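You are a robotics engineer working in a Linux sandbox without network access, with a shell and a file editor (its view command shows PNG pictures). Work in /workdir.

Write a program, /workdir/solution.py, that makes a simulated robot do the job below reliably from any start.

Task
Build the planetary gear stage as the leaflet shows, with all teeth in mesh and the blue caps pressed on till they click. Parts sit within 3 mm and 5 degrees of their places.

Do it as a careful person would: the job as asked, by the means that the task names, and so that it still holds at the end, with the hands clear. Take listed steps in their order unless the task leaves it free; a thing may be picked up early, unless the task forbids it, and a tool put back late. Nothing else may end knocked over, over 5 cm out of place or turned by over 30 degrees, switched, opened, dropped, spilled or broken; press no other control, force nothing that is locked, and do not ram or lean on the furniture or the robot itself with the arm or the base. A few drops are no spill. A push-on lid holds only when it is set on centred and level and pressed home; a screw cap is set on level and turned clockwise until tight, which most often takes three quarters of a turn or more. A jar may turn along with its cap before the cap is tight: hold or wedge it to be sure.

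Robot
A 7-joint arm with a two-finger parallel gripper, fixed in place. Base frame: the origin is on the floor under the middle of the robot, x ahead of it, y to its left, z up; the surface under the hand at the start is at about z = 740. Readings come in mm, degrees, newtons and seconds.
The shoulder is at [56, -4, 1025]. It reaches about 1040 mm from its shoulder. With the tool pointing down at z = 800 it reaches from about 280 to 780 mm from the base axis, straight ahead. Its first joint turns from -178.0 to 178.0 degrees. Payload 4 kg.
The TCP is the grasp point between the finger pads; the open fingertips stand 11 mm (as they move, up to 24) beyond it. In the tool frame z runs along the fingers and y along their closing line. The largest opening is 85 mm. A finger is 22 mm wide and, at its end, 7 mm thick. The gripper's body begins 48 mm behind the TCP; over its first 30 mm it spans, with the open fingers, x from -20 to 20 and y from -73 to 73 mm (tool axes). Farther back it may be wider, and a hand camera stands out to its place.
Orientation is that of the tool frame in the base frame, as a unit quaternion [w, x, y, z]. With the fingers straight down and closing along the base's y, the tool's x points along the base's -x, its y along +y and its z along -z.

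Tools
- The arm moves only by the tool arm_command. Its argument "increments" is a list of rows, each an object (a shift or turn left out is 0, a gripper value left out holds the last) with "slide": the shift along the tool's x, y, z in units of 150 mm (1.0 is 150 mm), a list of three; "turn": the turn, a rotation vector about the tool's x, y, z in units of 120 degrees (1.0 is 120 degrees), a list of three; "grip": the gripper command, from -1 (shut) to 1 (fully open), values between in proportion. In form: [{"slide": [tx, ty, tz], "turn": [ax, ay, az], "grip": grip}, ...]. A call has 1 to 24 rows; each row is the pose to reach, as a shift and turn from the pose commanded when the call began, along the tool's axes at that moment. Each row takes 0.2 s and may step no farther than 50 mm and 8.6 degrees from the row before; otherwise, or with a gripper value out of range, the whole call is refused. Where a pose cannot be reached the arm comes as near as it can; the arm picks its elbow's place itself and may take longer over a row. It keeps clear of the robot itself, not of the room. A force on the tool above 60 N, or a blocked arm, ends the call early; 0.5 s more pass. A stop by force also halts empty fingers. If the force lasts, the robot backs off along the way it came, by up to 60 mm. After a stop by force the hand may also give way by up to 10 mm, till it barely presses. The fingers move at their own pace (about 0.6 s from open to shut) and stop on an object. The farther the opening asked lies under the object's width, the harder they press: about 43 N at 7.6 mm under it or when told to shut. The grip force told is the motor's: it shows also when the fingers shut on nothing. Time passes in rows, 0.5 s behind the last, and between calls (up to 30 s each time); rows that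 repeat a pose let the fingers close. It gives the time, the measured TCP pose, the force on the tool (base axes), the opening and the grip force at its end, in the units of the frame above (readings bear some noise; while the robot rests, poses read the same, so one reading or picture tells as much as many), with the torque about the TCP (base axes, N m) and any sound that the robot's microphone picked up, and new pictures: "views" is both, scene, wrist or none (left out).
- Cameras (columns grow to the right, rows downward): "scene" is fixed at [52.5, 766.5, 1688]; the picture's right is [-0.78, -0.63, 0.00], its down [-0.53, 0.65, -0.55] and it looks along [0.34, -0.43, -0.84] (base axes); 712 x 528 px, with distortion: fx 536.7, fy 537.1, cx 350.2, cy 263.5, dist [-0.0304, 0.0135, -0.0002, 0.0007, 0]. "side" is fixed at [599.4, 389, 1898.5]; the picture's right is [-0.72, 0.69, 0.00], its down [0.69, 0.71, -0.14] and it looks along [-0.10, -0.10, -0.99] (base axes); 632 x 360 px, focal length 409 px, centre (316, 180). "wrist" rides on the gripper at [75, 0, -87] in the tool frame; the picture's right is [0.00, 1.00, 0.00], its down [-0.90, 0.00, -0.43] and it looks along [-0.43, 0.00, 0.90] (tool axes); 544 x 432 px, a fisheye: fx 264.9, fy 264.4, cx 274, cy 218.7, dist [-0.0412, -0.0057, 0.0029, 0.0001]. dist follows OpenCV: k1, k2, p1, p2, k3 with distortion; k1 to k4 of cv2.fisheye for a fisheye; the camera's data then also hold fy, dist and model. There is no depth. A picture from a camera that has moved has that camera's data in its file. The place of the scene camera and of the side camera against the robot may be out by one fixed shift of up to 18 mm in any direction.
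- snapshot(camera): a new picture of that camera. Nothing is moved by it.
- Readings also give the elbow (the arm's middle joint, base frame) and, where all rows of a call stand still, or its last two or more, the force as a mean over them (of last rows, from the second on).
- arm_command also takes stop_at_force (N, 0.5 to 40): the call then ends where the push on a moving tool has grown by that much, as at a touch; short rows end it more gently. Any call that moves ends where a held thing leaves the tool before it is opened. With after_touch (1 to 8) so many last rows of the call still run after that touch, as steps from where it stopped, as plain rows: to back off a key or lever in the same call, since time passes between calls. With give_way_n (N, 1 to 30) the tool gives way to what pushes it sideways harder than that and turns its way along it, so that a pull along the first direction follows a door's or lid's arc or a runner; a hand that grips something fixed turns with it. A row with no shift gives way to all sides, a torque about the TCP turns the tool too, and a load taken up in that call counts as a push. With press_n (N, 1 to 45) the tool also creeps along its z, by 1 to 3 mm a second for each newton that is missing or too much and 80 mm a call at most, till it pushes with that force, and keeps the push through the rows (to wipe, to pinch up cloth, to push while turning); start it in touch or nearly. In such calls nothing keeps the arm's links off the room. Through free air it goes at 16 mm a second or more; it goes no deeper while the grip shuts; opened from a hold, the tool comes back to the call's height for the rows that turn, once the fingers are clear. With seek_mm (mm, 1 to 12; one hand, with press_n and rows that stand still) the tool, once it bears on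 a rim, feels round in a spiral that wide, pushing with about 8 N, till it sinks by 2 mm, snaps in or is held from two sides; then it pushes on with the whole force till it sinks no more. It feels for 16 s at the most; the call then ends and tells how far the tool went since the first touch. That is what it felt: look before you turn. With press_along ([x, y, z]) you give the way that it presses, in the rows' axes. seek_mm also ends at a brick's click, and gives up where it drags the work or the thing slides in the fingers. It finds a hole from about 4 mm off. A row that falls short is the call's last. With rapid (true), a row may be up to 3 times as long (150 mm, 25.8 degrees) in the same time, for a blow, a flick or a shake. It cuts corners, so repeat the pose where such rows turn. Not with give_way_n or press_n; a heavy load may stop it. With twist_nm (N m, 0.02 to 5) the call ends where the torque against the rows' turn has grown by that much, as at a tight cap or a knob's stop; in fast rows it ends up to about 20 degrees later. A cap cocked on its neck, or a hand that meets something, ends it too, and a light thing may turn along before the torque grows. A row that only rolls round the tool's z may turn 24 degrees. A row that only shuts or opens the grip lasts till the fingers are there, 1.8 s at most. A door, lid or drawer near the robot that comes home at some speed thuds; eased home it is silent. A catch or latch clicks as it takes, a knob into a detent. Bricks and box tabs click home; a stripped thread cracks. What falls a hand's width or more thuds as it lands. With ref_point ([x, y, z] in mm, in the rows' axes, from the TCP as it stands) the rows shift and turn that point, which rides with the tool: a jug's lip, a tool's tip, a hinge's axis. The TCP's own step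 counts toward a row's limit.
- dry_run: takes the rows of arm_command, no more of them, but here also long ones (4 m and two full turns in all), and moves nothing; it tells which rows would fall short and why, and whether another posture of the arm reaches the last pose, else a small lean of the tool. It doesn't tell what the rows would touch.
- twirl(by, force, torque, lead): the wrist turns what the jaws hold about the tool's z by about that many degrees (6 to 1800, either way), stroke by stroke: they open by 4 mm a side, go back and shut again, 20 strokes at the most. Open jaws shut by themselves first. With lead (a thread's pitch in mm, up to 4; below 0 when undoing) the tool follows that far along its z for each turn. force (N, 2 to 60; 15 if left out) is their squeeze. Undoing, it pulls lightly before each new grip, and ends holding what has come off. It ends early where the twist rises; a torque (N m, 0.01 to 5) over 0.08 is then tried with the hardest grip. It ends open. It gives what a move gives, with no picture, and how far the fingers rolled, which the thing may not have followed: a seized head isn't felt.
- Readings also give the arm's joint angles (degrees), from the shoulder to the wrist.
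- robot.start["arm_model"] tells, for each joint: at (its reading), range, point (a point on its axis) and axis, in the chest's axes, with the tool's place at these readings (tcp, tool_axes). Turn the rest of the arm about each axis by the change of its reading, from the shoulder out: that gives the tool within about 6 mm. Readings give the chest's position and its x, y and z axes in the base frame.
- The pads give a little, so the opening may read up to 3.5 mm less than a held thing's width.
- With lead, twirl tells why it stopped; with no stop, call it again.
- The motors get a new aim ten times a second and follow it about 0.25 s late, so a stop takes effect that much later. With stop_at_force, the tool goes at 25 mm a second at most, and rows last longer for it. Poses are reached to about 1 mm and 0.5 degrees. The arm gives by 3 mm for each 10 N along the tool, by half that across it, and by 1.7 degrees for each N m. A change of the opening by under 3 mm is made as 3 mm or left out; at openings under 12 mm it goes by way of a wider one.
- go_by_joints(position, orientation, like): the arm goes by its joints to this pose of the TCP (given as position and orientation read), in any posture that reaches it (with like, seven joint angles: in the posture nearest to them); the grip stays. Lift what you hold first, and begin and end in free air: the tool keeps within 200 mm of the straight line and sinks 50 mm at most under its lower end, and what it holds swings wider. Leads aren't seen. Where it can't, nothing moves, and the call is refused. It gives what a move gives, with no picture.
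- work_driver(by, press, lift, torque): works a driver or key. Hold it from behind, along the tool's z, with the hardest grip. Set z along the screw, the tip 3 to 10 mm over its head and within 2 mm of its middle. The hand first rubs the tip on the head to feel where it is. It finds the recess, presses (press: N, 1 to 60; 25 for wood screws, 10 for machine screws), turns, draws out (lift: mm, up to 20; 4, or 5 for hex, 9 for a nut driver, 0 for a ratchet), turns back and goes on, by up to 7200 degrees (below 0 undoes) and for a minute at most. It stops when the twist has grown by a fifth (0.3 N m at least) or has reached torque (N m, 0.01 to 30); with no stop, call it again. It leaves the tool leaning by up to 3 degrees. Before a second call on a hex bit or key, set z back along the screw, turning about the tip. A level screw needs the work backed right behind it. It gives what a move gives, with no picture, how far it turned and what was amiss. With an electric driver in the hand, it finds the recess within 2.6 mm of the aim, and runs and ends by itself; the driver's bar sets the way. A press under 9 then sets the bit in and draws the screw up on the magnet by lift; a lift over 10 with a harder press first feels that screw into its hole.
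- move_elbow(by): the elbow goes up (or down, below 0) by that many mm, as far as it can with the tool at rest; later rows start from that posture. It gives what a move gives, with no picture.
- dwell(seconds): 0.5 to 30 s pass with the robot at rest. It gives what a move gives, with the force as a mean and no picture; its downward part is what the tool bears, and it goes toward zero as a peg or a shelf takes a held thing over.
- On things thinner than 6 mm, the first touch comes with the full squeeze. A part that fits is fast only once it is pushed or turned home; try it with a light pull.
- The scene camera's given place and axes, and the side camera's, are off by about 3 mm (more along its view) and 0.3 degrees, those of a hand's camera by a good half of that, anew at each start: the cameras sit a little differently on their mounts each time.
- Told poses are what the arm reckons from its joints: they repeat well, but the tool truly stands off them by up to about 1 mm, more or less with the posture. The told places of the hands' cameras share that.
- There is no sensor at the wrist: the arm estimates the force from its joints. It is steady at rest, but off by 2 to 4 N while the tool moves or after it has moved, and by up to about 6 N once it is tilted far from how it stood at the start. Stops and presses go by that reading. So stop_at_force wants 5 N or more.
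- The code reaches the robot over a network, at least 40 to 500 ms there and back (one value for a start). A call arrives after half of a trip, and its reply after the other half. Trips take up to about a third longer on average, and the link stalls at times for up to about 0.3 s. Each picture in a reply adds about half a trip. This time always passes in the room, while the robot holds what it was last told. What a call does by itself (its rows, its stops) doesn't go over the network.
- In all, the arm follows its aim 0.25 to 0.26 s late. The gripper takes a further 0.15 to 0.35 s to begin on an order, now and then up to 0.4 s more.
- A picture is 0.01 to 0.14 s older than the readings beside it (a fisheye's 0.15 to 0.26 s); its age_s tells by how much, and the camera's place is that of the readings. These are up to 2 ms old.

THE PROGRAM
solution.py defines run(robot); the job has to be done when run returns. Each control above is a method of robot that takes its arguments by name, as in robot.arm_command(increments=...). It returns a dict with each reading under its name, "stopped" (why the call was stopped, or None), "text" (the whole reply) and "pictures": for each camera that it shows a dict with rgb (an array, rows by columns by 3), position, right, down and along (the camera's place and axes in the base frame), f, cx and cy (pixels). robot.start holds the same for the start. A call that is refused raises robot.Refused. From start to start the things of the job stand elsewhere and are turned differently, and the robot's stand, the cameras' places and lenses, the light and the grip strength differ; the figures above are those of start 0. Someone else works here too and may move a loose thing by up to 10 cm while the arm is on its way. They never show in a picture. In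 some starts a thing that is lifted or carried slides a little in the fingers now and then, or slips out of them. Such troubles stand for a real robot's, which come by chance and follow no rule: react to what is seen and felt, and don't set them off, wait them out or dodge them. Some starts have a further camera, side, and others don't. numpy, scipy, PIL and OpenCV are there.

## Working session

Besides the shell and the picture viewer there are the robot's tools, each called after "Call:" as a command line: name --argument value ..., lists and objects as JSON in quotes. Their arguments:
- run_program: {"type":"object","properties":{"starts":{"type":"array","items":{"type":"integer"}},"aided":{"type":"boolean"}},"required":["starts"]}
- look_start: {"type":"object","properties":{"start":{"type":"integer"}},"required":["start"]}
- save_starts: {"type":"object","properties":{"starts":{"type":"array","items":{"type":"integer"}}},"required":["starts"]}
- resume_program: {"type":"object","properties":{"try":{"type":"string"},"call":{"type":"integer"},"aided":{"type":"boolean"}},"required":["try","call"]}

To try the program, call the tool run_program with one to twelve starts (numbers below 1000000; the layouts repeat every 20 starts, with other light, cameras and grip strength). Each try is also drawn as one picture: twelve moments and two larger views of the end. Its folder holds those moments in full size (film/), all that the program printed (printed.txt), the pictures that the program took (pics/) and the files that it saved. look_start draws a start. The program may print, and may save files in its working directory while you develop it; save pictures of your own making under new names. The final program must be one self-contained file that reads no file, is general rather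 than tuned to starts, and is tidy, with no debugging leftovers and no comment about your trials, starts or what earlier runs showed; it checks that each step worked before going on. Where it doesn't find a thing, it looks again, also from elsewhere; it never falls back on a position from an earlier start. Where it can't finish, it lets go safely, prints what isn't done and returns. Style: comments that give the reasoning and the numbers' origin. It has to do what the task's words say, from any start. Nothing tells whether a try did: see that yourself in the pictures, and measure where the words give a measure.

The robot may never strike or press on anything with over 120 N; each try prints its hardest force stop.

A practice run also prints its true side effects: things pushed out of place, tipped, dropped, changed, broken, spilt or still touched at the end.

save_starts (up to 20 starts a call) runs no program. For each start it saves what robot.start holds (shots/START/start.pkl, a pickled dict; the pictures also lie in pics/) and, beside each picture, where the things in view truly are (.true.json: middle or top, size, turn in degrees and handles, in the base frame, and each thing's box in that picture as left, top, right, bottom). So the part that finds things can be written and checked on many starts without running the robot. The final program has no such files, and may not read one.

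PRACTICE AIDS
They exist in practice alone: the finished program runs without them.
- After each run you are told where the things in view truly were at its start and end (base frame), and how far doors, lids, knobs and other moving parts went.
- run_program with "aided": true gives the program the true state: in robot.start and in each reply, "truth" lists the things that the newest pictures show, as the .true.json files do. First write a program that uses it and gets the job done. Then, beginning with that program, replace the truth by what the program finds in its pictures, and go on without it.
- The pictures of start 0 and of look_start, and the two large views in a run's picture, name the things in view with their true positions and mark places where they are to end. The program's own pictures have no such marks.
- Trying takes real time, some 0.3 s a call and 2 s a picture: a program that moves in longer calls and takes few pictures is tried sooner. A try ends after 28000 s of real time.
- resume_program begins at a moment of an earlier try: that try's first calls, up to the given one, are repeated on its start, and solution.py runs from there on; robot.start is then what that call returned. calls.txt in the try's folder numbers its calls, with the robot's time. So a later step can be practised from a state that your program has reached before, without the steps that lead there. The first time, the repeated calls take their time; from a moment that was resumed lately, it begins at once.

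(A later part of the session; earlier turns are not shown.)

```bash
cd /workdir; cat src/30_view.py src/40_bench.py
```

```text
# ---------------------------------------------------------------------------------------- pictures

class View:
    """One picture of the wrist camera, with the camera's and the hand's pose at that moment."""

    def __init__(self, picture, tool, opening, mount):
        self.tool, self.camera, self.opening = tool, tool @ mount, opening
        self.focus = np.array([picture["f"], picture["fy"]])
        self.middle = np.array([picture["cx"], picture["cy"]])
        self.lens = np.array(picture["dist"], float)
        self.rgb = np.asarray(picture["rgb"], np.float32)
        self.size = np.array(self.rgb.shape[1::-1])
        smooth = cv2.GaussianBlur(self.rgb, (0, 0), 0.9) + 8
        red, blue = np.log(smooth[..., 0] / smooth[..., 1]), np.log(smooth[..., 2] / smooth[..., 1])
        # The green mat is the grey card: colours are taken relative to it, which removes the cast.
        mat = (red < -0.12) & (blue < 0.12) & (red + blue < -0.18) & (smooth[..., 1] > 50)
        if mat.sum() < 500:
            mat = smooth[..., 1] > 20
        self.red, self.blue = red - np.median(red[mat]), blue - np.median(blue[mat])
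        self.balanced = self.rgb / np.median(self.rgb[mat], axis=0)
        self.slopes = {}

    def colours(self):
        """For the mat and each material, which pixels show it; "open" is all that the hand leaves free."""
        pixels = np.stack(np.meshgrid(*(np.arange(1.5, n, 4) for n in self.size)), -1)
        rays = self.rays(pixels)
        free = self.shows(self.camera.p + 300 * rays, 4) & (rays[..., 2] < -0.5)
        free = cv2.resize(free.astype(np.uint8), tuple(self.size), interpolation=cv2.INTER_NEAREST) > 0
        other = (np.abs(self.red) > 0.11) | (np.abs(self.blue) > 0.14)
        bronze = (self.red > 0.3) & (self.blue < -0.25)
        red = (self.red > 0.75) & (self.blue > -0.3)
        blue = (self.blue > 0.3) & (self.blue > self.red + 0.2)
        grey = other & ~(bronze | red | blue)
        masks = {"open": free, "mat": ~other, "steel": grey, "dark": grey, "bronze": bronze, "red": red, "blue": blue}
        return {name: (mask & free).astype(np.float32) for name, mask in masks.items()}

    def from_above(self, grid, *names):
        pixels = self.project(grid).astype(np.float32)
        return [cv2.remap(self.colours[name], pixels, None, cv2.INTER_LINEAR) for name in names]

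    def steepness(self, points):
        """Cosine of the angle from the vertical under which points are seen."""
        way = self.camera.p - points
        return way[..., 2] / np.linalg.norm(way, axis=-1)

    def bend(self, angle):
        return angle * (1 + angle ** 2 * np.polyval(self.lens[::-1], angle ** 2))

    def project(self, points):
        local = self.camera.local(points)
        off = np.maximum(np.hypot(local[..., 0], local[..., 1]), 1e-9)
        angle = np.minimum(np.arctan2(off, local[..., 2]), 1.5)
        return local[..., :2] * (self.bend(angle) / off)[..., None] * self.focus + self.middle

    def rays(self, pixels):
        flat = (pixels - self.middle) / self.focus
        off = np.maximum(np.linalg.norm(flat, axis=-1), 1e-9)
        angle = np.interp(off, self.bend(np.linspace(0, 1.5, 600)), np.linspace(0, 1.5, 600))
        local = np.concatenate([flat * (np.sin(angle) / off)[..., None], np.cos(angle)[..., None]], -1)
        return local @ self.camera.R.T

    def on_level(self, pixels, z):
        rays = self.rays(pixels)
        return self.camera.p + rays * ((z - self.camera.p[2]) / np.minimum(rays[..., 2:], -1e-3))

    def shows(self, points, margin=1.0):
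        """Which points lie in the fisheye's round picture and not behind the hand."""
        pixels = self.project(points)
        seen = ((pixels > 3) & (pixels < self.size - 4)).all(-1)
        seen &= np.linalg.norm(pixels - self.size / 2, axis=-1) < self.size[0] / 2 - 6
        eye = self.tool.local(self.camera.p)
        way = self.tool.local(points) - eye + 1e-9
        for low, high in gripper_boxes(self.opening):
            a, b = (low - margin - eye) / way, (high + margin - eye) / way
            enter, leave = np.minimum(a, b).max(-1), np.maximum(a, b).min(-1)
            seen &= ~((enter < leave) & (enter < 1) & (leave > 0))
        return seen

    def slope(self, channel, blur):
        """Gradient of a colour channel, scaled so that a clear edge gives about 1 at any blur."""
        if (channel, blur) not in self.slopes:
            image = self.balanced @ np.float32(CHANNEL_WEIGHTS[CHANNELS[channel]])
            image = cv2.GaussianBlur(image, (0, 0), blur) * (math.hypot(blur, 1.0) / 0.08)
            self.slopes[channel, blur] = np.dstack(np.gradient(image)[::-1])
        return self.slopes[channel, blur]

    def slope_at(self, pixels, channels, blur):
        """Gradients at pixels of shape (edges, samples, 2), each edge in its own channel."""
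        out = np.zeros(pixels.shape, np.float32)
        for channel in np.unique(channels):
            pick = channels == channel
            out[pick] = cv2.remap(self.slope(int(channel), blur), pixels[pick].astype(np.float32), None,
                                  cv2.INTER_LINEAR)
        return out


class Outline:
    """The edges of a part at its pose, as far as one view shows them past the hand and other parts."""

    def __init__(self, view, part, others=(), most=2000):
        rows = part.shape.edges(part.pose.local(view.camera.p))
        stride = 1 + len(rows) // most
        rows = rows[::stride]
        points = part.pose.place(rows[:, :3])
        seen = view.shows(points)
        for other in set(others) - {part}:
            seen &= ~other.hides(points, view.camera.p)
        self.view = view
        self.points, along = points[seen], rows[seen, 3:6] @ part.pose.R.T
        self.sign, self.weight, self.channel = rows[seen, 6:].T
        self.length = stride * self.weight.sum()
        self.pixels = view.project(self.points)
        along = view.project(self.points + 0.1 * along) - self.pixels
        along /= np.maximum(np.linalg.norm(along, axis=1, keepdims=True), 1e-9)
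        self.inward = np.stack([along[:, 1], -along[:, 0]], 1)
        self.per_mm = np.stack([(view.project(self.points + 0.1 * e) - self.pixels) * 10 for e in np.eye(3)], -1)

    def strength(self, offsets, blur):
        """How much each edge shows when moved by offsets (edges, samples, 2): below 0 speaks against it."""
        slope = self.view.slope_at(self.pixels[:, None] + offsets, self.channel, blur)
        across = slope[..., 0] * self.inward[:, :1] + slope[..., 1] * self.inward[:, 1:]
        aside = np.abs(slope[..., 0] * self.inward[:, 1:] - slope[..., 1] * self.inward[:, :1])
        return np.where(self.sign[:, None] == 0, np.abs(across), across * self.sign[:, None]), aside

    def agreement(self, shifts, blur):
        """Mean edge support, -1 to 1, for each of these shifts of the part (mm, base axes)."""
        rays = self.points - self.view.camera.p
        farther = 1 + rays @ shifts.T / (rays * rays).sum(1, keepdims=True)
        across, aside = self.strength(shifts @ self.per_mm.transpose(0, 2, 1) / farther[..., None], blur)
        return self.weight @ np.tanh(across - 0.5 * aside * (across > 0)) / self.weight.sum()

    def misfit(self, window):
        """Distance in pixels from each edge to the picture's edge near it, and how far to trust that."""
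        steps = np.arange(-window - 0.5, window + 0.51, 0.25)
        across, _ = self.strength(self.inward[:, None] * steps[:, None], 0.7)
        peak = (across[:, 1:-1] >= across[:, :-2]) & (across[:, 1:-1] > across[:, 2:])
        best = (np.where(peak, across[:, 1:-1], 0) * np.exp(-0.5 * (steps[1:-1] / window) ** 2)).argmax(1) + 1
        row = np.arange(len(best))
        height = across[row, best] * peak[row, best - 1]
        # The middle of the slope's hump is steadier than its highest sample.
        hump = np.maximum(across - 0.7 * height[:, None], 0) * (np.abs(steps - steps[best, None]) < 1.1)
        return hump @ steps / np.maximum(hump.sum(1), 1e-6), np.clip(1.5 * height - 0.3, 0, 1)

    def rates(self, frame):
        """Pixels by which each edge moves inward per mm along, and per degree about, the frame's axes."""
        shift = np.einsum("ni,nij->nj", self.inward, self.per_mm)
        return np.hstack([shift @ frame.R, np.radians(np.cross(self.points - frame.p, shift)) @ frame.R])


def evidence(views, parts, others=(), shifts=np.zeros((1, 3)), blur=0.7, most=200):
    """The mean edge support for each shift of the parts, and how many mm of their edges show."""
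    outlines = [Outline(view, part, [*parts, *others], most) for view in views for part in parts]
    outlines = [outline for outline in outlines if len(outline.points) >= 8]
    length = sum(outline.length for outline in outlines)
    total = sum((outline.length * outline.agreement(shifts, blur) for outline in outlines), np.zeros(len(shifts)))
    return total / max(length, 20), length


def search(view, parts, reach, turn=180.0, others=()):
    """Moves the parts as one body to the best-supported pose within reach mm and turn degrees; gives that support."""
    first, others = parts[0], set(others) - set(parts)
    pixel = np.linalg.norm(first.pose.p - view.camera.p) / view.focus[0]
    turn = min(turn, first.shape.period / 2)
    count = math.ceil(math.radians(turn) * min(first.shape.radius, 40) / max(pixel, 0.7))
    # First the place, at a few turns only; then every turn, close to that place.
    coarse = np.clip(pixel, reach / 8, reach)
    shift = np.zeros(3)
    for step, steps, turns in ((coarse, round(reach / coarse), min(count, 5)), (0.6 * coarse, 1, count)):
        line = np.arange(-steps, steps + 1) * step
        shifts = shift + [(x, y, 0.0) for x in line for y in line]
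        moves = [turning(first.pose.p, angle * first.pose.R[:, 2]) for angle in np.linspace(-turn, turn, 2 * turns + 1)]
        support = np.array([evidence([view], [part.moved(move) for part in parts], others, shifts)[0] for move in moves])
        best_move, best_shift = np.unravel_index(support.argmax(), support.shape)
        shift = shifts[best_shift]
    for part in parts:
        part.pose = Pose(shift) @ moves[best_move] @ part.pose
    return support.max()


def refine(views, parts, doubt, others=(), mount_doubt=(0,) * 6):
    """Moves the parts as one body to the least-squares fit of their edges; gives the share explained.

    doubt: how far they may be out in x, y, z (mm) and about x, y, z (degrees); 0 holds that fixed.
    mount_doubt: the same for the camera on its mount, in the camera's axes; the views are corrected.
    """
    doubt = np.maximum(np.array([*doubt, *mount_doubt], float), 1e-4)
    moved = np.zeros(12)
    for window in (5.0, 4.0, 3.0) * bool(max(mount_doubt)) + (2.5, 2.0, 1.5, 1.25, 1.0, 1.0):
        normal, pull = np.diag(doubt ** -2), -moved * doubt ** -2
        hits = total = 0.0
        pivot = Pose(parts[0].pose.p)
        for view in views:
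            for part in parts:
                outline = Outline(view, part, [*parts, *others])
                if len(outline.points) < 12:
                    continue
                gap, trust = outline.misfit(window)
                rows = np.hstack([outline.rates(pivot), -outline.rates(view.camera)])
                # Neighbouring samples share their errors, so each counts as good to a pixel only.
                weight = outline.weight * trust / (1 + (2.5 * gap / window) ** 2)
                normal += rows.T @ (rows * weight[:, None])
                pull += rows.T @ (gap * weight)
                hits += outline.weight @ ((trust > 0.3) & (np.abs(gap) < 0.8))
                total += outline.weight.sum()
        change = np.linalg.solve(normal, pull)
        moved += change
        for part in parts:
            part.pose = Pose(change[:3]) @ turning(pivot.p, change[3:6]) @ part.pose
        for view in views:
            view.camera = view.camera @ Pose(change[6:9], spin(change[9:]))
    return hits / max(total, 1e-6)


# ------------------------------------------------------------------------- finding parts in pictures

COUNTS = {"carrier": 1, "bearing": 2, "sun": 1, "bush": 4, "planet": 4, "ring": 1, "plate": 1, "cap": 4,
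          "hub": 1, "star": 1}
GRID = 2.5          # cell size of all top-down maps
SEEN = 0.55         # edge support from which a part counts as seen; true ones have 0.7 and more


def level_grid(middle, half, z, spacing=GRID):
    line = np.arange(-half, half + 1, spacing)
    return np.stack(np.meshgrid(middle[0] + line, middle[1] + line, [z], indexing="ij"), -1)[:, :, 0]


def band_mean(image, inner, outer):
    """Mean of a top-down image over a ring of these radii (mm) round each cell."""
    line = np.arange(-math.ceil(outer / GRID), math.ceil(outer / GRID) + 1) * GRID
    radius = np.hypot(line[:, None], line)
    kernel = ((radius >= inner) & (radius <= outer)).astype(np.float32)
    return cv2.filter2D(image, -1, kernel / kernel.sum(), borderType=cv2.BORDER_CONSTANT)


def patches(view, kind):
    """Places where a patch of the part's colour and size lies on the mat, as (worth, place, view)."""
    shape = SHAPES[kind]
    grid = level_grid(view.camera.p, 1.5 * (view.camera.p[2] - BENCH_Z), BENCH_Z + shape.level)
    colour, mat, free = view.from_above(grid, shape.colour, "mat", "open")
    inside = (56, 65) if kind == "ring" else (0.4 * shape.radius, 0.85 * shape.radius)
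    outside = (shape.radius + 3, shape.radius + 9)
    seen = band_mean(free, *inside)
    core = band_mean(colour, *inside) / (seen + 1e-3)
    halo = band_mean(mat, *outside) / (band_mean(free, *outside) + 1e-3)
    fit = cv2.GaussianBlur(core + halo - 1, (0, 0), 1.0) * (seen > 0.75)
    peaks = (fit == ndimage.maximum_filter(fit, int(shape.radius / GRID) * 2 + 1)) & (fit > 0.35)
    return [(worth, raised(p, BENCH_Z), view)
            for worth, p in zip((fit * seen ** 2 * view.steepness(grid) ** 2)[peaks], grid[peaks])]


def overlap(a, b):
    return apart(a.pose.p, b.pose.p) < 0.8 * (a.shape.radius + b.shape.radius)


def detect(views):
    """The parts that the views show upright on the mat; of each kind the surest, up to its number."""
    support = {}
    for kind in sorted(COUNTS, key=lambda kind: -SHAPES[kind].radius):
        tried = []
        for _, p, view in sorted((patch for view in views for patch in patches(view, kind)), key=lambda c: -c[0]):
            guess = Part(kind, upright(p))
            # Two views of a place are enough, and none is needed where a part is sure already.
            if (sum(overlap(guess, other) for other in tried) < 2
                    and not any(support[other] > 0.78 and overlap(guess, other) for other in support)):
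                tried.append(guess)
                support[guess] = search(view, [guess], 5 + guess.shape.radius / 7)
    parts = []
    for part in sorted(support, key=support.get, reverse=True):
        if (support[part] > SEEN and not any(overlap(part, other) for other in parts)
                and sum(other.kind == part.kind for other in parts) < COUNTS[part.kind]):
            parts.append(part)
    log("detect", len(views), " ".join(f"{p.kind}:{support[p]:.2f}" for p in parts))  # DEV
    return parts


def blobs(mask, grid, shape):
    """The patches of a top-down mask that are large enough for this shape, as (middle, doubt of that)."""
    labels, count = ndimage.label(ndimage.binary_closing(ndimage.binary_opening(mask, np.ones((2, 2))), iterations=3))
    least = 0.5 * shape.radius * min(shape.height, 2 * shape.radius)        # a quarter of its side view
    found = [grid[labels == label] for label in range(1, count + 1)]
    return [(cells.mean(0), min(10 + GRID * len(cells) ** 0.5 / 3, 40))
            for cells in sorted(found, key=len, reverse=True) if len(cells) * GRID ** 2 > least]


def changes(before, now, grids):
    """Where two pictures from about the same place differ; each is sampled on its own top-down grid."""
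    old, new = (cv2.remap(cv2.GaussianBlur(view.balanced, (0, 0), 0.8), view.project(grid).astype(np.float32), None,
                          cv2.INTER_LINEAR) for view, grid in zip((before, now), grids))
    slack = np.ones((3, 3))         # the pictures may be out of register by a cell
    excess = np.maximum(new - cv2.dilate(old, slack), cv2.erode(old, slack) - new).max(-1)
    excess = np.maximum(excess, np.maximum(old - cv2.dilate(new, slack), cv2.erode(new, slack) - old).max(-1))
    return (excess > 0.12) & before.shows(grids[0], 4) & now.shows(grids[1], 4)


def attitudes(shape):
    """Ways in which a part can lie, so close that its far ends differ by 4.5 mm: lists of turns about one axis."""
    step = np.clip(math.degrees(4.5 / max(shape.radius, shape.height / 2)), 6, 20)
    steepest = 48 if shape.radius > 40 else 90 if shape.reversible else 180     # wide discs cannot stand on edge
    for tilt in np.linspace(0, steepest, 1 + round(steepest / step)):
        face_on = shape.period and abs(math.cos(math.radians(tilt))) > 0.8
        turns = np.linspace(0, shape.period, 5 if face_on else 1, endpoint=False)
        for way in np.linspace(0, 360, max(1, round(360 * math.sin(math.radians(tilt)) / step)), endpoint=False):
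            yield [spin(tilt * towards(way)) @ spin([0, 0, turn]) for turn in turns]


def worth(support, length):
    """Ranks poses that show different edges: each mm counts by what it has above the support that chance gives."""
    return length * (support - 0.3)


def climb(views, part, others):
    """Shifts and turns a part, in ever smaller steps, for as long as its edges fit the pictures better."""
    shape = part.shape
    neighbours = np.array(list(itertools.product((0, -1, 1), repeat=3)))
    for index, step in enumerate((2.0, 2.0, 1.3, 1.3, 0.8)):
        angle = math.degrees(step / max(shape.radius, shape.height / 2))
        about = np.arange(0, shape.period, angle) if index == 1 else (angle, -angle) if shape.period else ()
        turns = [(0, 0, 0), (angle, 0, 0), (-angle, 0, 0), (0, angle, 0), (0, -angle, 0), *[(0, 0, a) for a in about]]
        moves = [turning(part.middle, part.pose.R @ turn) for turn in turns]
        tried = np.array([worth(*evidence(views, [part.moved(move)], others, step * neighbours, 0.7 + (step > 1) * 0.5, 120))
                          for move in moves])
        best_move, best_shift = np.unravel_index(tried.argmax(), tried.shape)
        part.pose = Pose(step * neighbours[best_shift]) @ moves[best_move] @ part.pose


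def recognise(views, kind, resting_places, others):
    """The pose of a part that may lie in any way, and its support.

    resting_places gives, for the part's body in some attitude, the places that its middle may have.
    """
    shape, guesses = SHAPES[kind], []
    for turns in attitudes(shape):
        middles = resting_places((shape.body - shape.middle) @ turns[0].T)
        usual = np.median(middles, axis=0)
        tried = []
        for R in turns:
            part = Part(kind, Pose(usual - R @ shape.middle, R))
            fit = worth(*evidence(views, [part], (), middles - usual, 1.2, 80))
            tried.append((fit.max(), part.moved(Pose(middles[fit.argmax()] - usual))))
        guesses.append(max(tried, key=lambda guess: guess[0]))
    finalists = []
    for _, part in sorted(guesses, key=lambda guess: -guess[0]):
        if len(finalists) < 8 and not any(np.linalg.norm(part.middle - other.middle) < 5
                                          and part.pose.R[:, 2] @ other.pose.R[:, 2] > 0.9 for other in finalists):
            finalists.append(part)
    for part in finalists:
        climb(views, part, others)
        refine(views, [part], (3, 3, 3, 6, 6, 6), others)
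        log("    finalist", part.middle, round(part.pose.tilt), *np.hstack(evidence(views, [part], others)))  # DEV
    best = max(finalists, key=lambda part: worth(*evidence(views, [part], others)))
    if shape.reversible and best.pose.tilt > 90:
        best = best.moved(turning(best.middle, 180 * best.pose.R[:, 0]))
    return best.pose, evidence(views, [best], others)[0][0]


# ---------------------------------------------------------------------------------------- the bench

class Bench:
    """What stands where: the parts, the leaflet, and clutter, which is whatever else is not bare mat."""
    LEAFLET_HALF_WIDTH, LEAFLET_HEIGHT, LEAFLET_LEAN = 210.0, 265.0, 27.0       # an A3 sheet on its stand
    CLUTTER_HEIGHT = 16.0                                                       # that of the white block

    def __init__(self):
        self.grid = level_grid((400, 250), 900, BENCH_Z)        # all that the arm reaches ahead and to its left
        self.mat, self.seen, self.leaflet = np.zeros((3, *self.grid.shape[:2]), np.float32)
        self.clutter = np.zeros(self.grid.shape[:2], bool)
        self.parts = []

    def cell(self, points):
        cells = np.rint((points[..., :2] - self.grid[0, 0, :2]) / GRID).astype(int)
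        return tuple(np.moveaxis(np.clip(cells, 0, len(self.grid) - 1), -1, 0))

    def add(self, view):
        """Steep views hide the least behind tall things, so they outvote slanting ones."""
        steep = view.steepness(self.grid)
        near = steep > 0.5
        pixels = np.clip(np.rint(view.project(self.grid[near])).astype(int), 0, view.size - 1)
        for total, image in ((self.mat, "mat"), (self.seen, "open")):
            total[near] += view.colours[image][pixels[:, 1], pixels[:, 0]] * steep[near] ** 6

    def bare(self):
        return self.mat > 0.5 * self.seen + 1e-6

    def mat_near(self, point):
        return self.bare()[apart(self.grid, point) < 100].mean()

    def unclutter(self, part):
        self.clutter &= apart(self.grid, part.middle) > max(part.shape.radius, part.shape.height / 2 * (part.pose.tilt > 30)) + 12

    def map_obstacles(self, carrier):
        self.clutter = ~self.bare()
        for part in self.parts:
            self.unclutter(part)
        self.clutter = ndimage.binary_opening(self.clutter, np.ones((5, 5)))
        # The leaflet's foot: a straight edge as long as the sheet, with mat before it and beside it.
        sign = np.where(self.bare(), -1, self.seen > 0).astype(np.float32)
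        offsets, near = level_grid((0, 0), 260, 0.0), apart(self.grid, carrier.pose.p) < 400
        feet = []
        for yaw in bearing_of(carrier.pose.p) + np.arange(-60, 61, 2):
            depth, side, _ = np.moveaxis(upright((0, 0, 0), yaw).local(offsets), -1, 0)
            sheet = (depth > 0) & (depth < 40) & (np.abs(side) < self.LEAFLET_HALF_WIDTH)
            round_it = (depth > -20) & (depth < 40) & (np.abs(side) < self.LEAFLET_HALF_WIDTH + 40) & ~sheet
            fit = cv2.filter2D(sign, -1, np.float32(sheet / sheet.sum() - round_it / round_it.sum()))[near]
            feet.append((fit.max(), upright(self.grid[near][fit.argmax()], yaw)))
        depth, side, _ = np.moveaxis(max(feet, key=lambda foot: foot[0])[1].local(self.grid), -1, 0)
        slope = np.clip(depth / math.tan(math.radians(self.LEAFLET_LEAN)), 0, self.LEAFLET_HEIGHT)
        self.leaflet = np.float32(slope * (np.abs(side) < self.LEAFLET_HALF_WIDTH) * (depth < 200))

    def heights(self, without=None, clutter=True):
        """Map of how high things stand above the bench."""
        heights = np.maximum(self.leaflet, np.float32(self.clutter * clutter * self.CLUTTER_HEIGHT))
        for part in set(self.parts) - {without}:
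            points = part.pose.place(part.shape.skin)
            np.maximum.at(heights, self.cell(points), np.float32(points[:, 2] - BENCH_Z))
        return heights

    def room_gauge(self, without=None):
        """A function for the distance (mm) from the nearest of some points to any obstacle; below 0 they are in one."""
        from_clutter = ndimage.distance_transform_edt(~self.clutter) * GRID
        leaflet = cv2.dilate(self.leaflet, np.ones((5, 5)))

        def room(points):
            cells, z = self.cell(points), points[:, 2] - BENCH_Z
            least = min(np.maximum(from_clutter[cells], z - self.CLUTTER_HEIGHT).min(),
                        np.where(leaflet[cells] > 0, (z - leaflet[cells]) / 2, np.inf).min())
            for part in set(self.parts) - {without}:
                near = points[np.linalg.norm(points - part.middle, axis=1) < part.shape.radius + part.shape.height + 60]
                least = part.shape.distance(part.pose.local(near)).min(initial=least)
            return least
        return room

    def route(self, start, goal, obstacles, radius):
        """A smooth, short track that keeps a disc of this radius off the obstacles as far as that can be done."""
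        t = np.linspace(0, 1, 61)
        ranges, bearings = zip(*((apart(p, SHOULDER), bearing_of(p)) for p in (start, goal)))
        arc = np.array([polar(np.interp(s, (0, 1), ranges), np.interp(s, (0, 1), bearings), 0) for s in t])
        waves = np.sin(np.outer((1, 2, 3), math.pi * t))
        amplitudes = np.array(list(itertools.product(*(np.arange(-n, n + 1) * 0.05 for n in (10, 5, 3)))))
        tracks = arc + (amplitudes @ waves)[..., None] * np.cross(UP, goal - start)
        gap = cv2.distanceTransform(np.uint8(~obstacles), cv2.DIST_L2, 3)[self.cell(tracks)].clip(0, 200) * GRID - radius
        out = apart(tracks, SHOULDER)
        # Any heading is in reach between 330 and 640 mm from the shoulder.
        overreach = np.maximum(0, np.maximum(min(330, *ranges) - out, out - max(640, *ranges)))
        cost = 1 + 5 * np.exp(-np.maximum(gap, -10) / 20) + overreach
        return tracks[(cost[:, 1:] * apart(tracks[:, 1:], tracks[:, :-1])).sum(1).argmin()]

    def strays(self, view, part):
        """Patches of the part's colour that nothing known accounts for; then those in small clutter."""
        shape = part.shape
        grid = level_grid(view.camera.p, 1.1 * (view.camera.p[2] - BENCH_Z), BENCH_Z + min(shape.height / 2, 20))
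        stray = view.from_above(grid, shape.colour)[0] > 0.5
        ground = view.on_level(view.project(grid), BENCH_Z)
        for other in self.parts:
            if not other.lost and (other.shape.colour == shape.colour or shape.colour in ("steel", "dark")):
                stray[stray] = ~other.hides(ground[stray], view.camera.p, margin=6)
        labels, _ = ndimage.label(self.clutter)
        large = self.clutter & (np.bincount(labels.ravel())[labels] * GRID ** 2 > 15000)    # leaflet, floor
        return [blobs(stray & ~ndimage.binary_dilation(mask, iterations=4)[self.cell(ground)], grid, shape)
                for mask in (self.clutter, large)]

    def resting_places(self, part, place, reach, column):
        """For `recognise`: the part within reach of the place and lowered till it bears, or with its foot in the column."""
        cells = level_grid(place, reach, 0.0, 2.0).reshape(-1, 3)
        cells = cells[apart(cells, place) <= reach]
        # Things are made thinner by a cell, or a part that leans on one would come to rest on top of it.
        floors = [cv2.erode(self.heights(part, clutter), np.ones((3, 3))) for clutter in (False, True)]

        def places(body):
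            under = self.cell(cells[:, None] + body)
            middles = [cells + np.outer((floor[under] - body[:, 2]).max(1) + BENCH_Z, UP) for floor in floors]
            return np.unique(np.vstack([*middles, column + part.shape.middle]), axis=0)
        return places
```

```bash
cd /workdir; cat src/50_scout.py src/60_hand.py
```

```text
# ----------------------------------------------------------------------------- moving and searching

class Scout:
    """Moves the hand over the bench and finds things with its camera."""
    LOOK_Z = BENCH_Z + 228      # camera height of overhead looks: the fingertips then clear the finished stage

    def __init__(self, robot):
        self.arm, self.bench = Arm(robot), Bench()
        told = robot.start["pictures"]["wrist"]
        axes = Rotation.from_matrix(np.stack([told["right"], told["down"], told["along"]], 1)).as_matrix()
        self.mount = self.arm.tool.inverse() @ Pose(told["position"], axes)
        self.stack = []                     # the carrier and what sits on it, in the order of fitting
        self.held = self.in_hand = None     # the part in the fingers and its pose in the tool frame
        self.last_sight = None              # the newest overhead view of the sound stack, and the carrier's pose in it

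    @property
    def carrier(self):
        return self.stack[0]

    def view(self):
        return View(self.arm.reply["pictures"]["wrist"], self.arm.tool, self.arm.opening, self.mount)

    def body(self, opening):
        points = hand_points(round(opening))
        return np.vstack([points, self.in_hand.place(self.held.shape.body)]) if self.held else points

    def travel(self, p, heading, lean, opening=None, look=False):
        """Up, across, and down to this pose or to the lowest safe one above it.

        A part is carried low and over bare mat, so that it comes to no harm and hits nothing should it fall.
        """
        arm, bench = self.arm, self.bench
        heights = bench.heights()
        track = bench.route(arm.aim.p, p, heights > (5 if self.held else 90), self.held.shape.radius if self.held else 70)
        heading = heading_at(p, heading)
        way = np.r_[0, np.cumsum(apart(track[1:], track[:-1]) + 1e-6)]
        count = math.ceil(max(way[-1] / 40, math.hypot(heading - arm.heading, lean - arm.lean) / 7))
        share = np.linspace(0, 1, 3 * count + 1)
        places = np.stack([np.interp(share, way / way[-1], axis) for axis in track.T], 1)
        places[:, 2] = np.interp(share, (0, 1), (arm.aim.p[2], p[2]))
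        headings = np.interp(share, (0, 1), (arm.heading - bearing_of(arm.aim.p), heading - bearing_of(p)))
        headings += [bearing_of(place) for place in places]
        leans = np.interp(share, (0, 1), (arm.lean, lean))
        # 12 mm over what is known, and over any loose part wherever someone may have put it since.
        lowest = max([50, *(part.shape.height + 15 for part in set(bench.parts) - set(self.stack))])
        floor = BENCH_Z + np.maximum(cv2.dilate(heights, np.ones((9, 9))) + 12, lowest)
        body = np.vstack([self.body(width) for width in {arm.opening, opening or arm.opening}])
        for k, place in enumerate(places):
            for change in sorted(range(-45, 46, 3), key=abs) + [0]:         # the least change of lean that is in reach
                if k == 0 or reachable(raised(place, max(place[2], BENCH_Z + 110)), headings[k], leans[k] + change):
                    break
            leans[k] += change
            points = body @ hand_axes(headings[k], leans[k]).T
            place[2] = max(place[2], (floor[bench.cell(points + place)] - points[:, 2]).max())
        end = places[-1].copy()
        places[:, 2] = ndimage.maximum_filter1d(places[:, 2], 5)
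        stops = [*zip(places[::3], headings[::3], leans[::3]), (end, headings[-1], leans[-1])]
        if self.held is None and opening is not None and stops[0][0][2] > arm.aim.p[2] + 1:
            arm.go(stops[0])        # the fingers move only once they are clear of things
        arm.go(*stops, opening=opening, look=look)

    def look_from(self, eye, opening=None):
        """A picture with the camera at this place, or as near to it as the arm reaches."""
        heading = bearing_of(eye)
        eye = polar(np.clip(apart(eye, SHOULDER), 315, 820), heading, eye[2])
        stops = [(eye - hand_axes(heading, lean) @ self.mount.p, heading, lean) for lean in range(0, 46, 3)]
        self.travel(*next((stop for stop in stops if reachable(*stop)), stops[-1]), opening=opening, look=True)
        return self.view()

    def tour(self, z):
        """Overlapping pictures of the whole mat, always going on to the nearest station that lies over it."""
        stations = {(distance, bearing, lean) for distance, lean in ((430, 8), (620, 14)) for bearing in range(-60, 121, 26)}
        choice = stations
        while choice:
            distance, bearing, lean = min(choice, key=lambda s: apart(polar(s[0], s[1], z), self.arm.tool.p))
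            stations = stations - {(distance, bearing, lean)}
            self.travel(polar(distance, bearing, z), bearing, lean, opening=85, look=True)
            yield self.view()
            choice = [s for s in stations if self.bench.mat_near(polar(s[0] + 60, s[1], z)) > 0.25]

    def survey(self):
        """Maps the bench.  The hand passes above all parts and before the leaflet, which stands beyond them."""
        arm, bench, views = self.arm, self.bench, []
        arm.raise_elbow(polar(420, bearing_of(arm.tool.p), 1000))
        for z in (955, 925):
            for view in self.tour(z):
                bench.add(view)
                views.append(view)
            parts = detect(views)
            if len(parts) == sum(COUNTS.values()):
                break
        bench.parts = parts
        self.stack = [part for part in parts if part.kind == "carrier"]
        if not self.stack:
            raise GiveUp("the carrier is not to be seen")
        bench.map_obstacles(self.carrier)

    def calibrate(self):
        """Measures how the camera sits on the hand, from pictures of the carrier at three headings and two heights."""
        self.find_carrier()
        views, places, p = [], [], self.carrier.pose.p
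        for z, turn in ((935, 0), (935, 130), (845, 130), (845, 0), (845, -130), (935, -130)):
            self.travel(raised(p, z), bearing_of(p) + turn, 0, look=True)
            views.append(self.view())
            search(views[-1], self.stack, 10, 6)
            places.append(self.carrier.pose.p[:2])
        # A sideways error of the mount turns with the hand and makes the carrier seem to go round a circle.
        rows = np.vstack([np.hstack([np.eye(2), -view.tool.R[:2, :2]]) for view in views])
        x, y, *error = np.linalg.lstsq(rows, np.ravel(places), rcond=None)[0]
        self.carrier.pose.p[:2] = x, y
        for view in views:
            view.camera = view.tool @ Pose([*error, 0]) @ self.mount
        share = refine(views, self.stack, (5, 5, 1, 0, 0, 5), mount_doubt=(2, 2, 2, 0.3, 0.3, 0.3))
        mount = views[0].tool.inverse() @ views[0].camera
        log("calib", share, np.array(error), mount.p, spin_of(self.mount.R.T @ mount.R), self.carrier.pose.p, self.carrier.pose.yaw)  # DEV
        [keep(view, "calib", self.stack) for view in views]  # DEV
        if share < 0.6:
            raise Mishap("the pictures of the carrier do not agree")
        self.mount = mount

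    def see_stack(self, view, others=()):
        """Brings the stack into line with this picture; tells whether it shows there."""
        before = self.carrier.pose  # DEV
        share = refine([view], self.stack, (2, 2, 0, 0, 0, 0.15), others)
        log("  stack", self.carrier.pose.p - before.p, wrap(self.carrier.pose.yaw - before.yaw), share)  # DEV
        return share > 0.45

    def find_carrier(self):
        """Looks for the carrier from high above where it was, then all over the mat, and moves the stack there."""
        first = [self.look_from(raised(self.carrier.pose.p, self.LOOK_Z + 70))]
        for view in itertools.chain(first, self.tour(955)):
            for _, p, _ in sorted(patches(view, "carrier"), key=lambda patch: apart(patch[1], self.carrier.pose.p)):
                move = Pose(raised(p - self.carrier.pose.p, 0))
                stack = [part.moved(move) for part in self.stack]
                support = search(view, stack, 12)
                log("  carrier", stack[0].pose.p - self.carrier.pose.p, support)  # DEV
                if support > 0.45:
                    for part, seen in zip(self.stack, stack):
                        part.pose = seen.pose
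                    return
        raise GiveUp("the carrier is gone")

    def overlook(self):
        return self.look_from(raised(self.carrier.pose.p, self.LOOK_Z))

    def changed_places(self, shape):
        """Where the stack looks different from when it was last in order."""
        before, pose = self.last_sight
        view = self.overlook()
        if not self.see_stack(view):
            self.find_carrier()
            view = self.overlook()
            self.see_stack(view)
        cells = level_grid((0, 0), 110, 45.0, GRID / 2)
        changed = changes(before, view, (pose.place(cells), self.carrier.pose.place(cells)))
        keep(view, "changes", self.stack, extra=dict(changed=changed, before=(pose.p, pose.R)))  # DEV
        changed = cv2.blur(np.float32(changed), (3, 3))[::2, ::2] > 0.3
        return blobs(changed, self.carrier.pose.place(cells[::2, ::2]), shape)[:3]

    def likely_places(self, part):
        """Places, each with its doubt, where a lost part may be: near its last place first, then anywhere."""
        last = part.pose.p
        nearest_first = lambda places: sorted(places, key=lambda place: apart(place[0], last))
        view = self.look_from(raised(last, self.LOOK_Z + 70), opening=85)
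        keep(view, "wide", [p for p in self.bench.parts if not p.lost], extra=dict(kind=part.kind, last=last))  # DEV
        clear, cluttered = self.bench.strays(view, part)
        yield from nearest_first(clear)
        if apart(last, self.carrier.pose.p) < 220:      # as far as a part bounces and rolls
            yield from self.changed_places(part.shape)
        yield last, 20
        yield from nearest_first(cluttered)
        for view in self.tour(955):
            for places in self.bench.strays(view, part):
                yield from nearest_first(places)

    def find(self, part, column):
        """Searches for a lost part, however it lies.  column: where its foot is if it fell onto its pin or seat."""
        tried = []
        for place, reach in self.likely_places(part):
            if any(apart(place, other) < 12 for other in tried):
                continue
            tried.append(place)
            # Four close pictures; the fingertips, 100 mm under the camera, stay above the part.
            part.pose = upright(raised(place, BENCH_Z))
            under = self.bench.heights(part)[apart(self.bench.grid, place) < part.shape.radius + 20].max()
            eye = raised(place, BENCH_Z + under + part.shape.height + 130)
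            views = [self.look_from(eye + (eye[2] - BENCH_Z) * slant * towards(bearing_of(place) + way), opening=85)
                     for slant, way in ((0, 0), (0.4, 0), (0.45, 100), (0.45, -100))]
            others = [other for other in self.bench.parts if not other.lost and apart(other.pose.p, place) < 150]
            places = self.bench.resting_places(part, place, reach, column[apart(column, place) < reach + 10])
            [keep(view, "find", [part], others, extra=dict(place=place, reach=reach, column=column, truth=truth(self.arm), clutter=np.packbits(self.bench.clutter))) for view in views]  # DEV
            part.pose, support = recognise(views, part.kind, places, others)
            log("  FIND", part.kind, place, reach, "->", part.middle, round(part.pose.tilt), support, nearest_truth(self.arm, part))  # DEV
            if support > 0.45 and not any(other.kind == part.kind and np.linalg.norm(other.middle - part.middle) < 8
                                          for other in others):
                part.lost, part.bad_headings = False, []
                if part.pose.tilt < 8 and abs(part.pose.p[2] - self.carrier.pose.p[2]) < 3:
                    part.pose = upright(raised(part.middle, self.carrier.pose.p[2]), part.pose.yaw)
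                return
        raise GiveUp(f"a {part.kind} is not to be found")


# ---------------------------------------------------------------------------- taking and setting down

# width: of the part between the pads.  station: where along its axis the fingertips end.  aside: how far
# from that axis.  phase: the hand's heading against the part's own, where that matters.
Grip = collections.namedtuple("Grip", "width station aside phase", defaults=(0.0, None))
Grasp = collections.namedtuple("Grasp", "grip heading lean side")

# For fitting, the fingertips end just above whatever surrounds the seated part.
FIT_GRIPS = {"bearing": Grip(35, 6.5), "sun": Grip(15, 52), "bush": Grip(16, 14), "planet": Grip(26, 15.5),
             "ring": Grip(14, 5, aside=59), "plate": Grip(44, 8, phase=45), "cap": Grip(18, 3.5),
             "hub": Grip(40, 6), "star": Grip(40, 4, phase=90)}
# For moving a part on the bench they reach as low as they can, and round the middle of one that lies.
LOW_GRIPS = {**FIT_GRIPS, "bearing": Grip(35, 1.5), "sun": Grip(15, 45), "bush": Grip(16, 8), "planet": Grip(44, 2),
             "plate": Grip(44, 8), "cap": Grip(18, 1.5), "hub": Grip(40, 3), "star": Grip(40, 1.5, phase=90)}
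SIDE_GRIPS = {**FIT_GRIPS, "bearing": Grip(35, 5.5), "sun": Grip(15, 48), "bush": Grip(16, 17), "planet": Grip(44, 7),
              "hub": Grip(40, 8), "star": Grip(38, 6)}
SPARE = 5.0                 # each finger's distance from a part that it goes past
LEANS = (-50, 60)           # between these only a fingertip's corner can touch the bench (tried by touch)


def grasp_point(part, pose, grasp):
    """Where the TCP is when the hand has the part in this grasp."""
    grip, R = grasp.grip, hand_axes(grasp.heading, grasp.lean)
    if pose.tilt > 135:
        pose = turning(pose.place(part.shape.middle), 180 * pose.R[:, 0]) @ pose
    axis = pose.R[:, 2]
    aside = np.cross(axis, np.cross(R[:, 1], axis))
    tips = pose.p + grip.station * axis + grasp.side * grip.aside * aside
    if pose.tilt < 45:
        # A slanting pad, 22 mm wide, covers most of the part with its lower corner at the station.
        slant = R[:, 0] @ axis
        tips += 11 * (slant * R[:, 0] + abs(slant) * (1 - abs(slant)) * axis)
    tips[2] = max(tips[2], BENCH_Z + 1.5 + 11 * abs(R[2, 0]))
    return tips - tip_length(grip.width) * R[:, 2]


def resting_lean(axis, lean):
    """The lean at which a part with this axis (tool frame) is set down, and whether it then stands.

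    The wrist can turn a part by a quarter turn or so at a time: one that is upside down is laid on its side.
    """
    standing = math.degrees(math.atan2(axis[0], -axis[2]))
    for choice in (standing, wrap(standing + 90), wrap(standing - 90)):
        if LEANS[0] - 2 <= choice <= LEANS[1] + 2:
            return choice, choice == standing
    return lean, False


class Handler(Scout):
    """Takes parts and sets them down."""

    def stands(self, part):
        return part.pose.tilt < 1 and abs(part.pose.p[2] - self.carrier.pose.p[2]) < 3

    def span(self, part, grip):
        """The opening with which the fingers go round a part."""
        return (2 * part.shape.radius if part.pose.tilt > 135 else grip.width) + 2 * SPARE

    def best_grasp(self, part, grips, leans):
        """The grasp in reach that leaves the most room round the hand and needs the least turning, or None."""
        pose, axis, bearing = part.pose, part.pose.R[:, 2], bearing_of(part.pose.p)
        options = []
        for grip in grips:
            headings = np.arange(0, 360, 10) + (bearing if self.stands(part) else direction_of(axis))
            if grip.phase is not None and self.stands(part):
                headings = pose.yaw + grip.phase + np.arange(0, 359, part.shape.period)
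            for heading, lean, side in itertools.product(headings, leans, (1, -1) if grip.aside else (1,)):
                grasp, R = Grasp(grip, heading_at(pose.p, heading), lean, side), hand_axes(heading, lean)
                p = grasp_point(part, pose, grasp)
                # The pads must close square to the axis; on a boss above a wider disc they cannot slant either.
                on_boss = grip.width < 2 * part.shape.radius and grip.station < part.shape.level + 3
                if (abs(R[:, 1] @ axis) < 0.15 and (abs(R[:, 0] @ axis) < 0.7 or not on_boss)
                        and reachable(p, heading, lean) and reachable(p + UP * 70, heading, lean)):
                    final, stands = resting_lean(R.T @ axis, lean)
                    cost = (abs(grasp.heading - bearing) / 60 + (abs(lean) + 2 * abs(final)) / 15
                            + (lean ** 2 + final ** 2) / 1000 + 15 * (not stands) + 20 * abs(R[:, 1] @ axis)
                            + 15 * (pose.tilt > 135 and final == lean)
                            + 10 * sum(abs(wrap(heading - bad, 180)) < 25 for bad in part.bad_headings))
                    options.append((cost, grasp, p, R))
        room_at, best, least = self.bench.room_gauge(part), None, np.inf
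        for cost, grasp, p, R in sorted(options, key=lambda option: option[0]):
            if cost < least:
                room = room_at(hand_points(round(self.span(part, grasp.grip))) @ R.T + p)
                cost += max(0, 12 - room) + 20 * max(0, 1 - room)
                if cost < least:
                    best, least = grasp, cost
                    note = room  # DEV
        best and log("  grasp", part.kind, f"range {apart(pose.p, SHOULDER):.0f} tilt {pose.tilt:.0f} room {note:.1f} turn {best.heading - bearing:.0f} lean {best.lean}", best.grip[:2])  # DEV
        return best

    def see_standing(self, part, views, reach, turn):
        """Measures a part that is thought to stand on the mat."""
        seen = Part(part.kind, upright(raised(part.pose.p, self.carrier.pose.p[2]), part.pose.yaw))
        others = [other for other in self.bench.parts if other is not part and apart(other.pose.p, part.pose.p) < 120]
        support = search(views[-1], [seen], reach, turn, others)
        share = refine(views, [seen], (3, 3, 0.8 * (len(views) > 1), 0, 0, 5), others)
        log("  see", seen.pose.p - part.pose.p, wrap(seen.pose.yaw - part.pose.yaw), support, share)  # DEV
        keep(views[-1], "pick", [seen])  # DEV
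        if support < SEEN:
            part.lost = True
            raise Mishap(f"the {part.kind} is not where it was")
        part.pose = seen.pose

    def take(self, part, grips, leans):
        """Closes the fingers on a part; tells whether it is in reach with these grips and leans."""
        arm, grasp, standing = self.arm, self.best_grasp(part, grips, leans), self.stands(part)
        if grasp and standing:
            views = [self.look_from(raised(part.pose.p, self.LOOK_Z), opening=self.span(part, grasp.grip))]
            self.see_standing(part, views, 7, 180)
            grasp = self.best_grasp(part, grips, leans)
        if grasp is None:
            return False
        stop = lambda up=0.0: (grasp_point(part, part.pose, grasp) + UP * up, grasp.heading, grasp.lean)
        self.travel(*stop(), opening=self.span(part, grasp.grip))
        if standing:
            arm.go(stop(part.shape.height - grasp.grip.station + 8), look=True)
            self.see_standing(part, views + [self.view()], 2.5, 4)
        blocked = arm.feel(stop(), 8) and arm.feel(stop(), 8) and arm.tool.p[2] > stop()[0][2] + 2.5
        if not blocked:
            arm.stay(opening=0)
        # The opening reads up to 3.5 mm under the width; a part that lies askew may offer another width.
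        slack = 2.5 if standing and grasp.grip.phase is None else 7
        if blocked or not grasp.grip.width - slack - 1.5 < arm.opening < grasp.grip.width + slack:
            arm.stay(opening=self.span(part, grasp.grip))
            part.bad_headings.append(grasp.heading)
            part.lost = not standing
            raise Mishap(f"the fingers did not get the {part.kind}")
        self.held, self.in_hand, arm.held_width = part, arm.tool.inverse() @ part.pose, arm.opening
        self.bench.parts.remove(part)
        # The pads have centred the part and set it square.
        axis = self.in_hand.R[:, 2]
        self.in_hand = turning(self.in_hand.p, np.degrees(np.cross(axis, axis * [1, 0, 1]))) @ self.in_hand
        log("  in hand", self.in_hand.p, arm.opening, arm.reply["gripper_force"])  # DEV
        self.in_hand.p[1] = -grasp.side * grasp.grip.aside
        return True

    def let_go(self, spare=SPARE):
        """Opens the fingers; the part is then taken to be where they had it."""
        arm, part = self.arm, self.held
        part.pose = arm.tool @ self.in_hand
        self.bench.parts.append(part)
        self.held = arm.held_width = None
        arm.stay(opening=min(85, arm.opening + 1 + 2 * spare))
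        arm.back_off()

    def carry_point(self, p, heading, lean):
        """Where the TCP is when the held part's foot is at p."""
        return p - hand_axes(heading, lean) @ self.in_hand.p

    def free_spot(self, lean, stands):
        """The stop at which the held part rests on open mat nearby, where the hand can take it again in any way."""
        arm, part, room_at = self.arm, self.held, self.bench.room_gauge()
        body, options = self.body(arm.opening + 2 * SPARE), []
        wanted = max(part.shape.radius, part.shape.height) + (45 if stands else 75)
        for distance, bearing in itertools.product(range(400, 641, 20), np.arange(-60, 121, 2.5)):
            spot = polar(distance, bearing, self.carrier.pose.p[2])
            cost = max(0, wanted - room_at(spot[None])) + apart(spot, arm.tool.p) / 25
            # A part that still lies is laid across the line from the robot: the hand leans best in that way.
            options += [(cost + abs(bearing + turn - arm.heading) / 100, spot, bearing + turn)
                        for turn in ((0, 90, -90) if stands else (90, -90))]
        for _, spot, heading in sorted(options, key=lambda option: option[0]):
            R = hand_axes(heading, lean)
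            points = self.in_hand.place(part.shape.body) @ R.T
            p = spot - raised(R @ self.in_hand.place(part.shape.middle), points[:, 2].min())
            if reachable(p, heading, lean) and reachable(p + UP * 70, heading, lean) and room_at(body @ R.T + p) > 10:
                return p, heading, lean
        raise GiveUp("there is no room on the mat")

    def set_down(self):
        """Puts the held part on the mat, upright if the wrist can turn it so."""
        arm, part = self.arm, self.held
        if apart(arm.tool.p, self.carrier.pose.p) < 130:
            # It may be threaded on a pin, and caught there: then it is left, and not dragged up with the carrier.
            clear = arm.here(max(3, BENCH_Z + 100 - (arm.tool @ self.in_hand).p[2]))
            if arm.feel(clear, 15) and arm.feel(clear, 10):
                self.let_go(2)
                part.lost = True
                raise Mishap(f"the {part.kind} is caught")
        lean, stands = resting_lean(self.in_hand.R[:, 2], arm.lean)
        p, heading, lean = self.free_spot(lean, stands)
        log("  SET DOWN", part.kind, p, f"turn {heading - bearing_of(p):.0f} lean {lean:.0f}", stands)  # DEV
        self.travel(p, heading, lean)
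        for _ in range(2):      # a stop well above the mat may be no more than the force reading's drift
            if not arm.feel((p - UP * 4, arm.heading, lean), 6) or arm.tool.p[2] < p[2] + 3:
                break
        self.let_go()
        part.pose = upright(raised(part.pose.p if stands else part.middle, self.carrier.pose.p[2]), part.pose.yaw)
        part.lost, part.bad_headings = not stands, []

    def fetch(self, part):
        """Brings a part that is too far out, lies, or fell onto something, to stand on open mat."""
        tables = (SIDE_GRIPS,) if 45 <= part.pose.tilt <= 135 else (LOW_GRIPS,) if self.stands(part) else (LOW_GRIPS, FIT_GRIPS)
        leans = range(0, 44, 3) if self.stands(part) else range(LEANS[0], LEANS[1] + 1, 5)
        if not self.take(part, {table[part.kind] for table in tables}, leans):
            raise GiveUp(f"a {part.kind} lies out of reach")
        self.set_down()

    def free_hand(self):
        """After a mishap: sets down what the fingers still hold, or notes where it left them."""
        arm, part = self.arm, self.held
        if part is None:
            return
        arm.held_width = None
        arm.stay(4, opening=0)
        if arm.opening > 5:
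            arm.held_width = arm.opening
            self.set_down()
        else:
            place = raised((arm.tool @ self.in_hand).p, BENCH_Z)
            part.pose, part.lost = upright(place + UP * self.bench.heights()[self.bench.cell(place)]), True
            self.bench.parts.append(part)
            self.held = None
```

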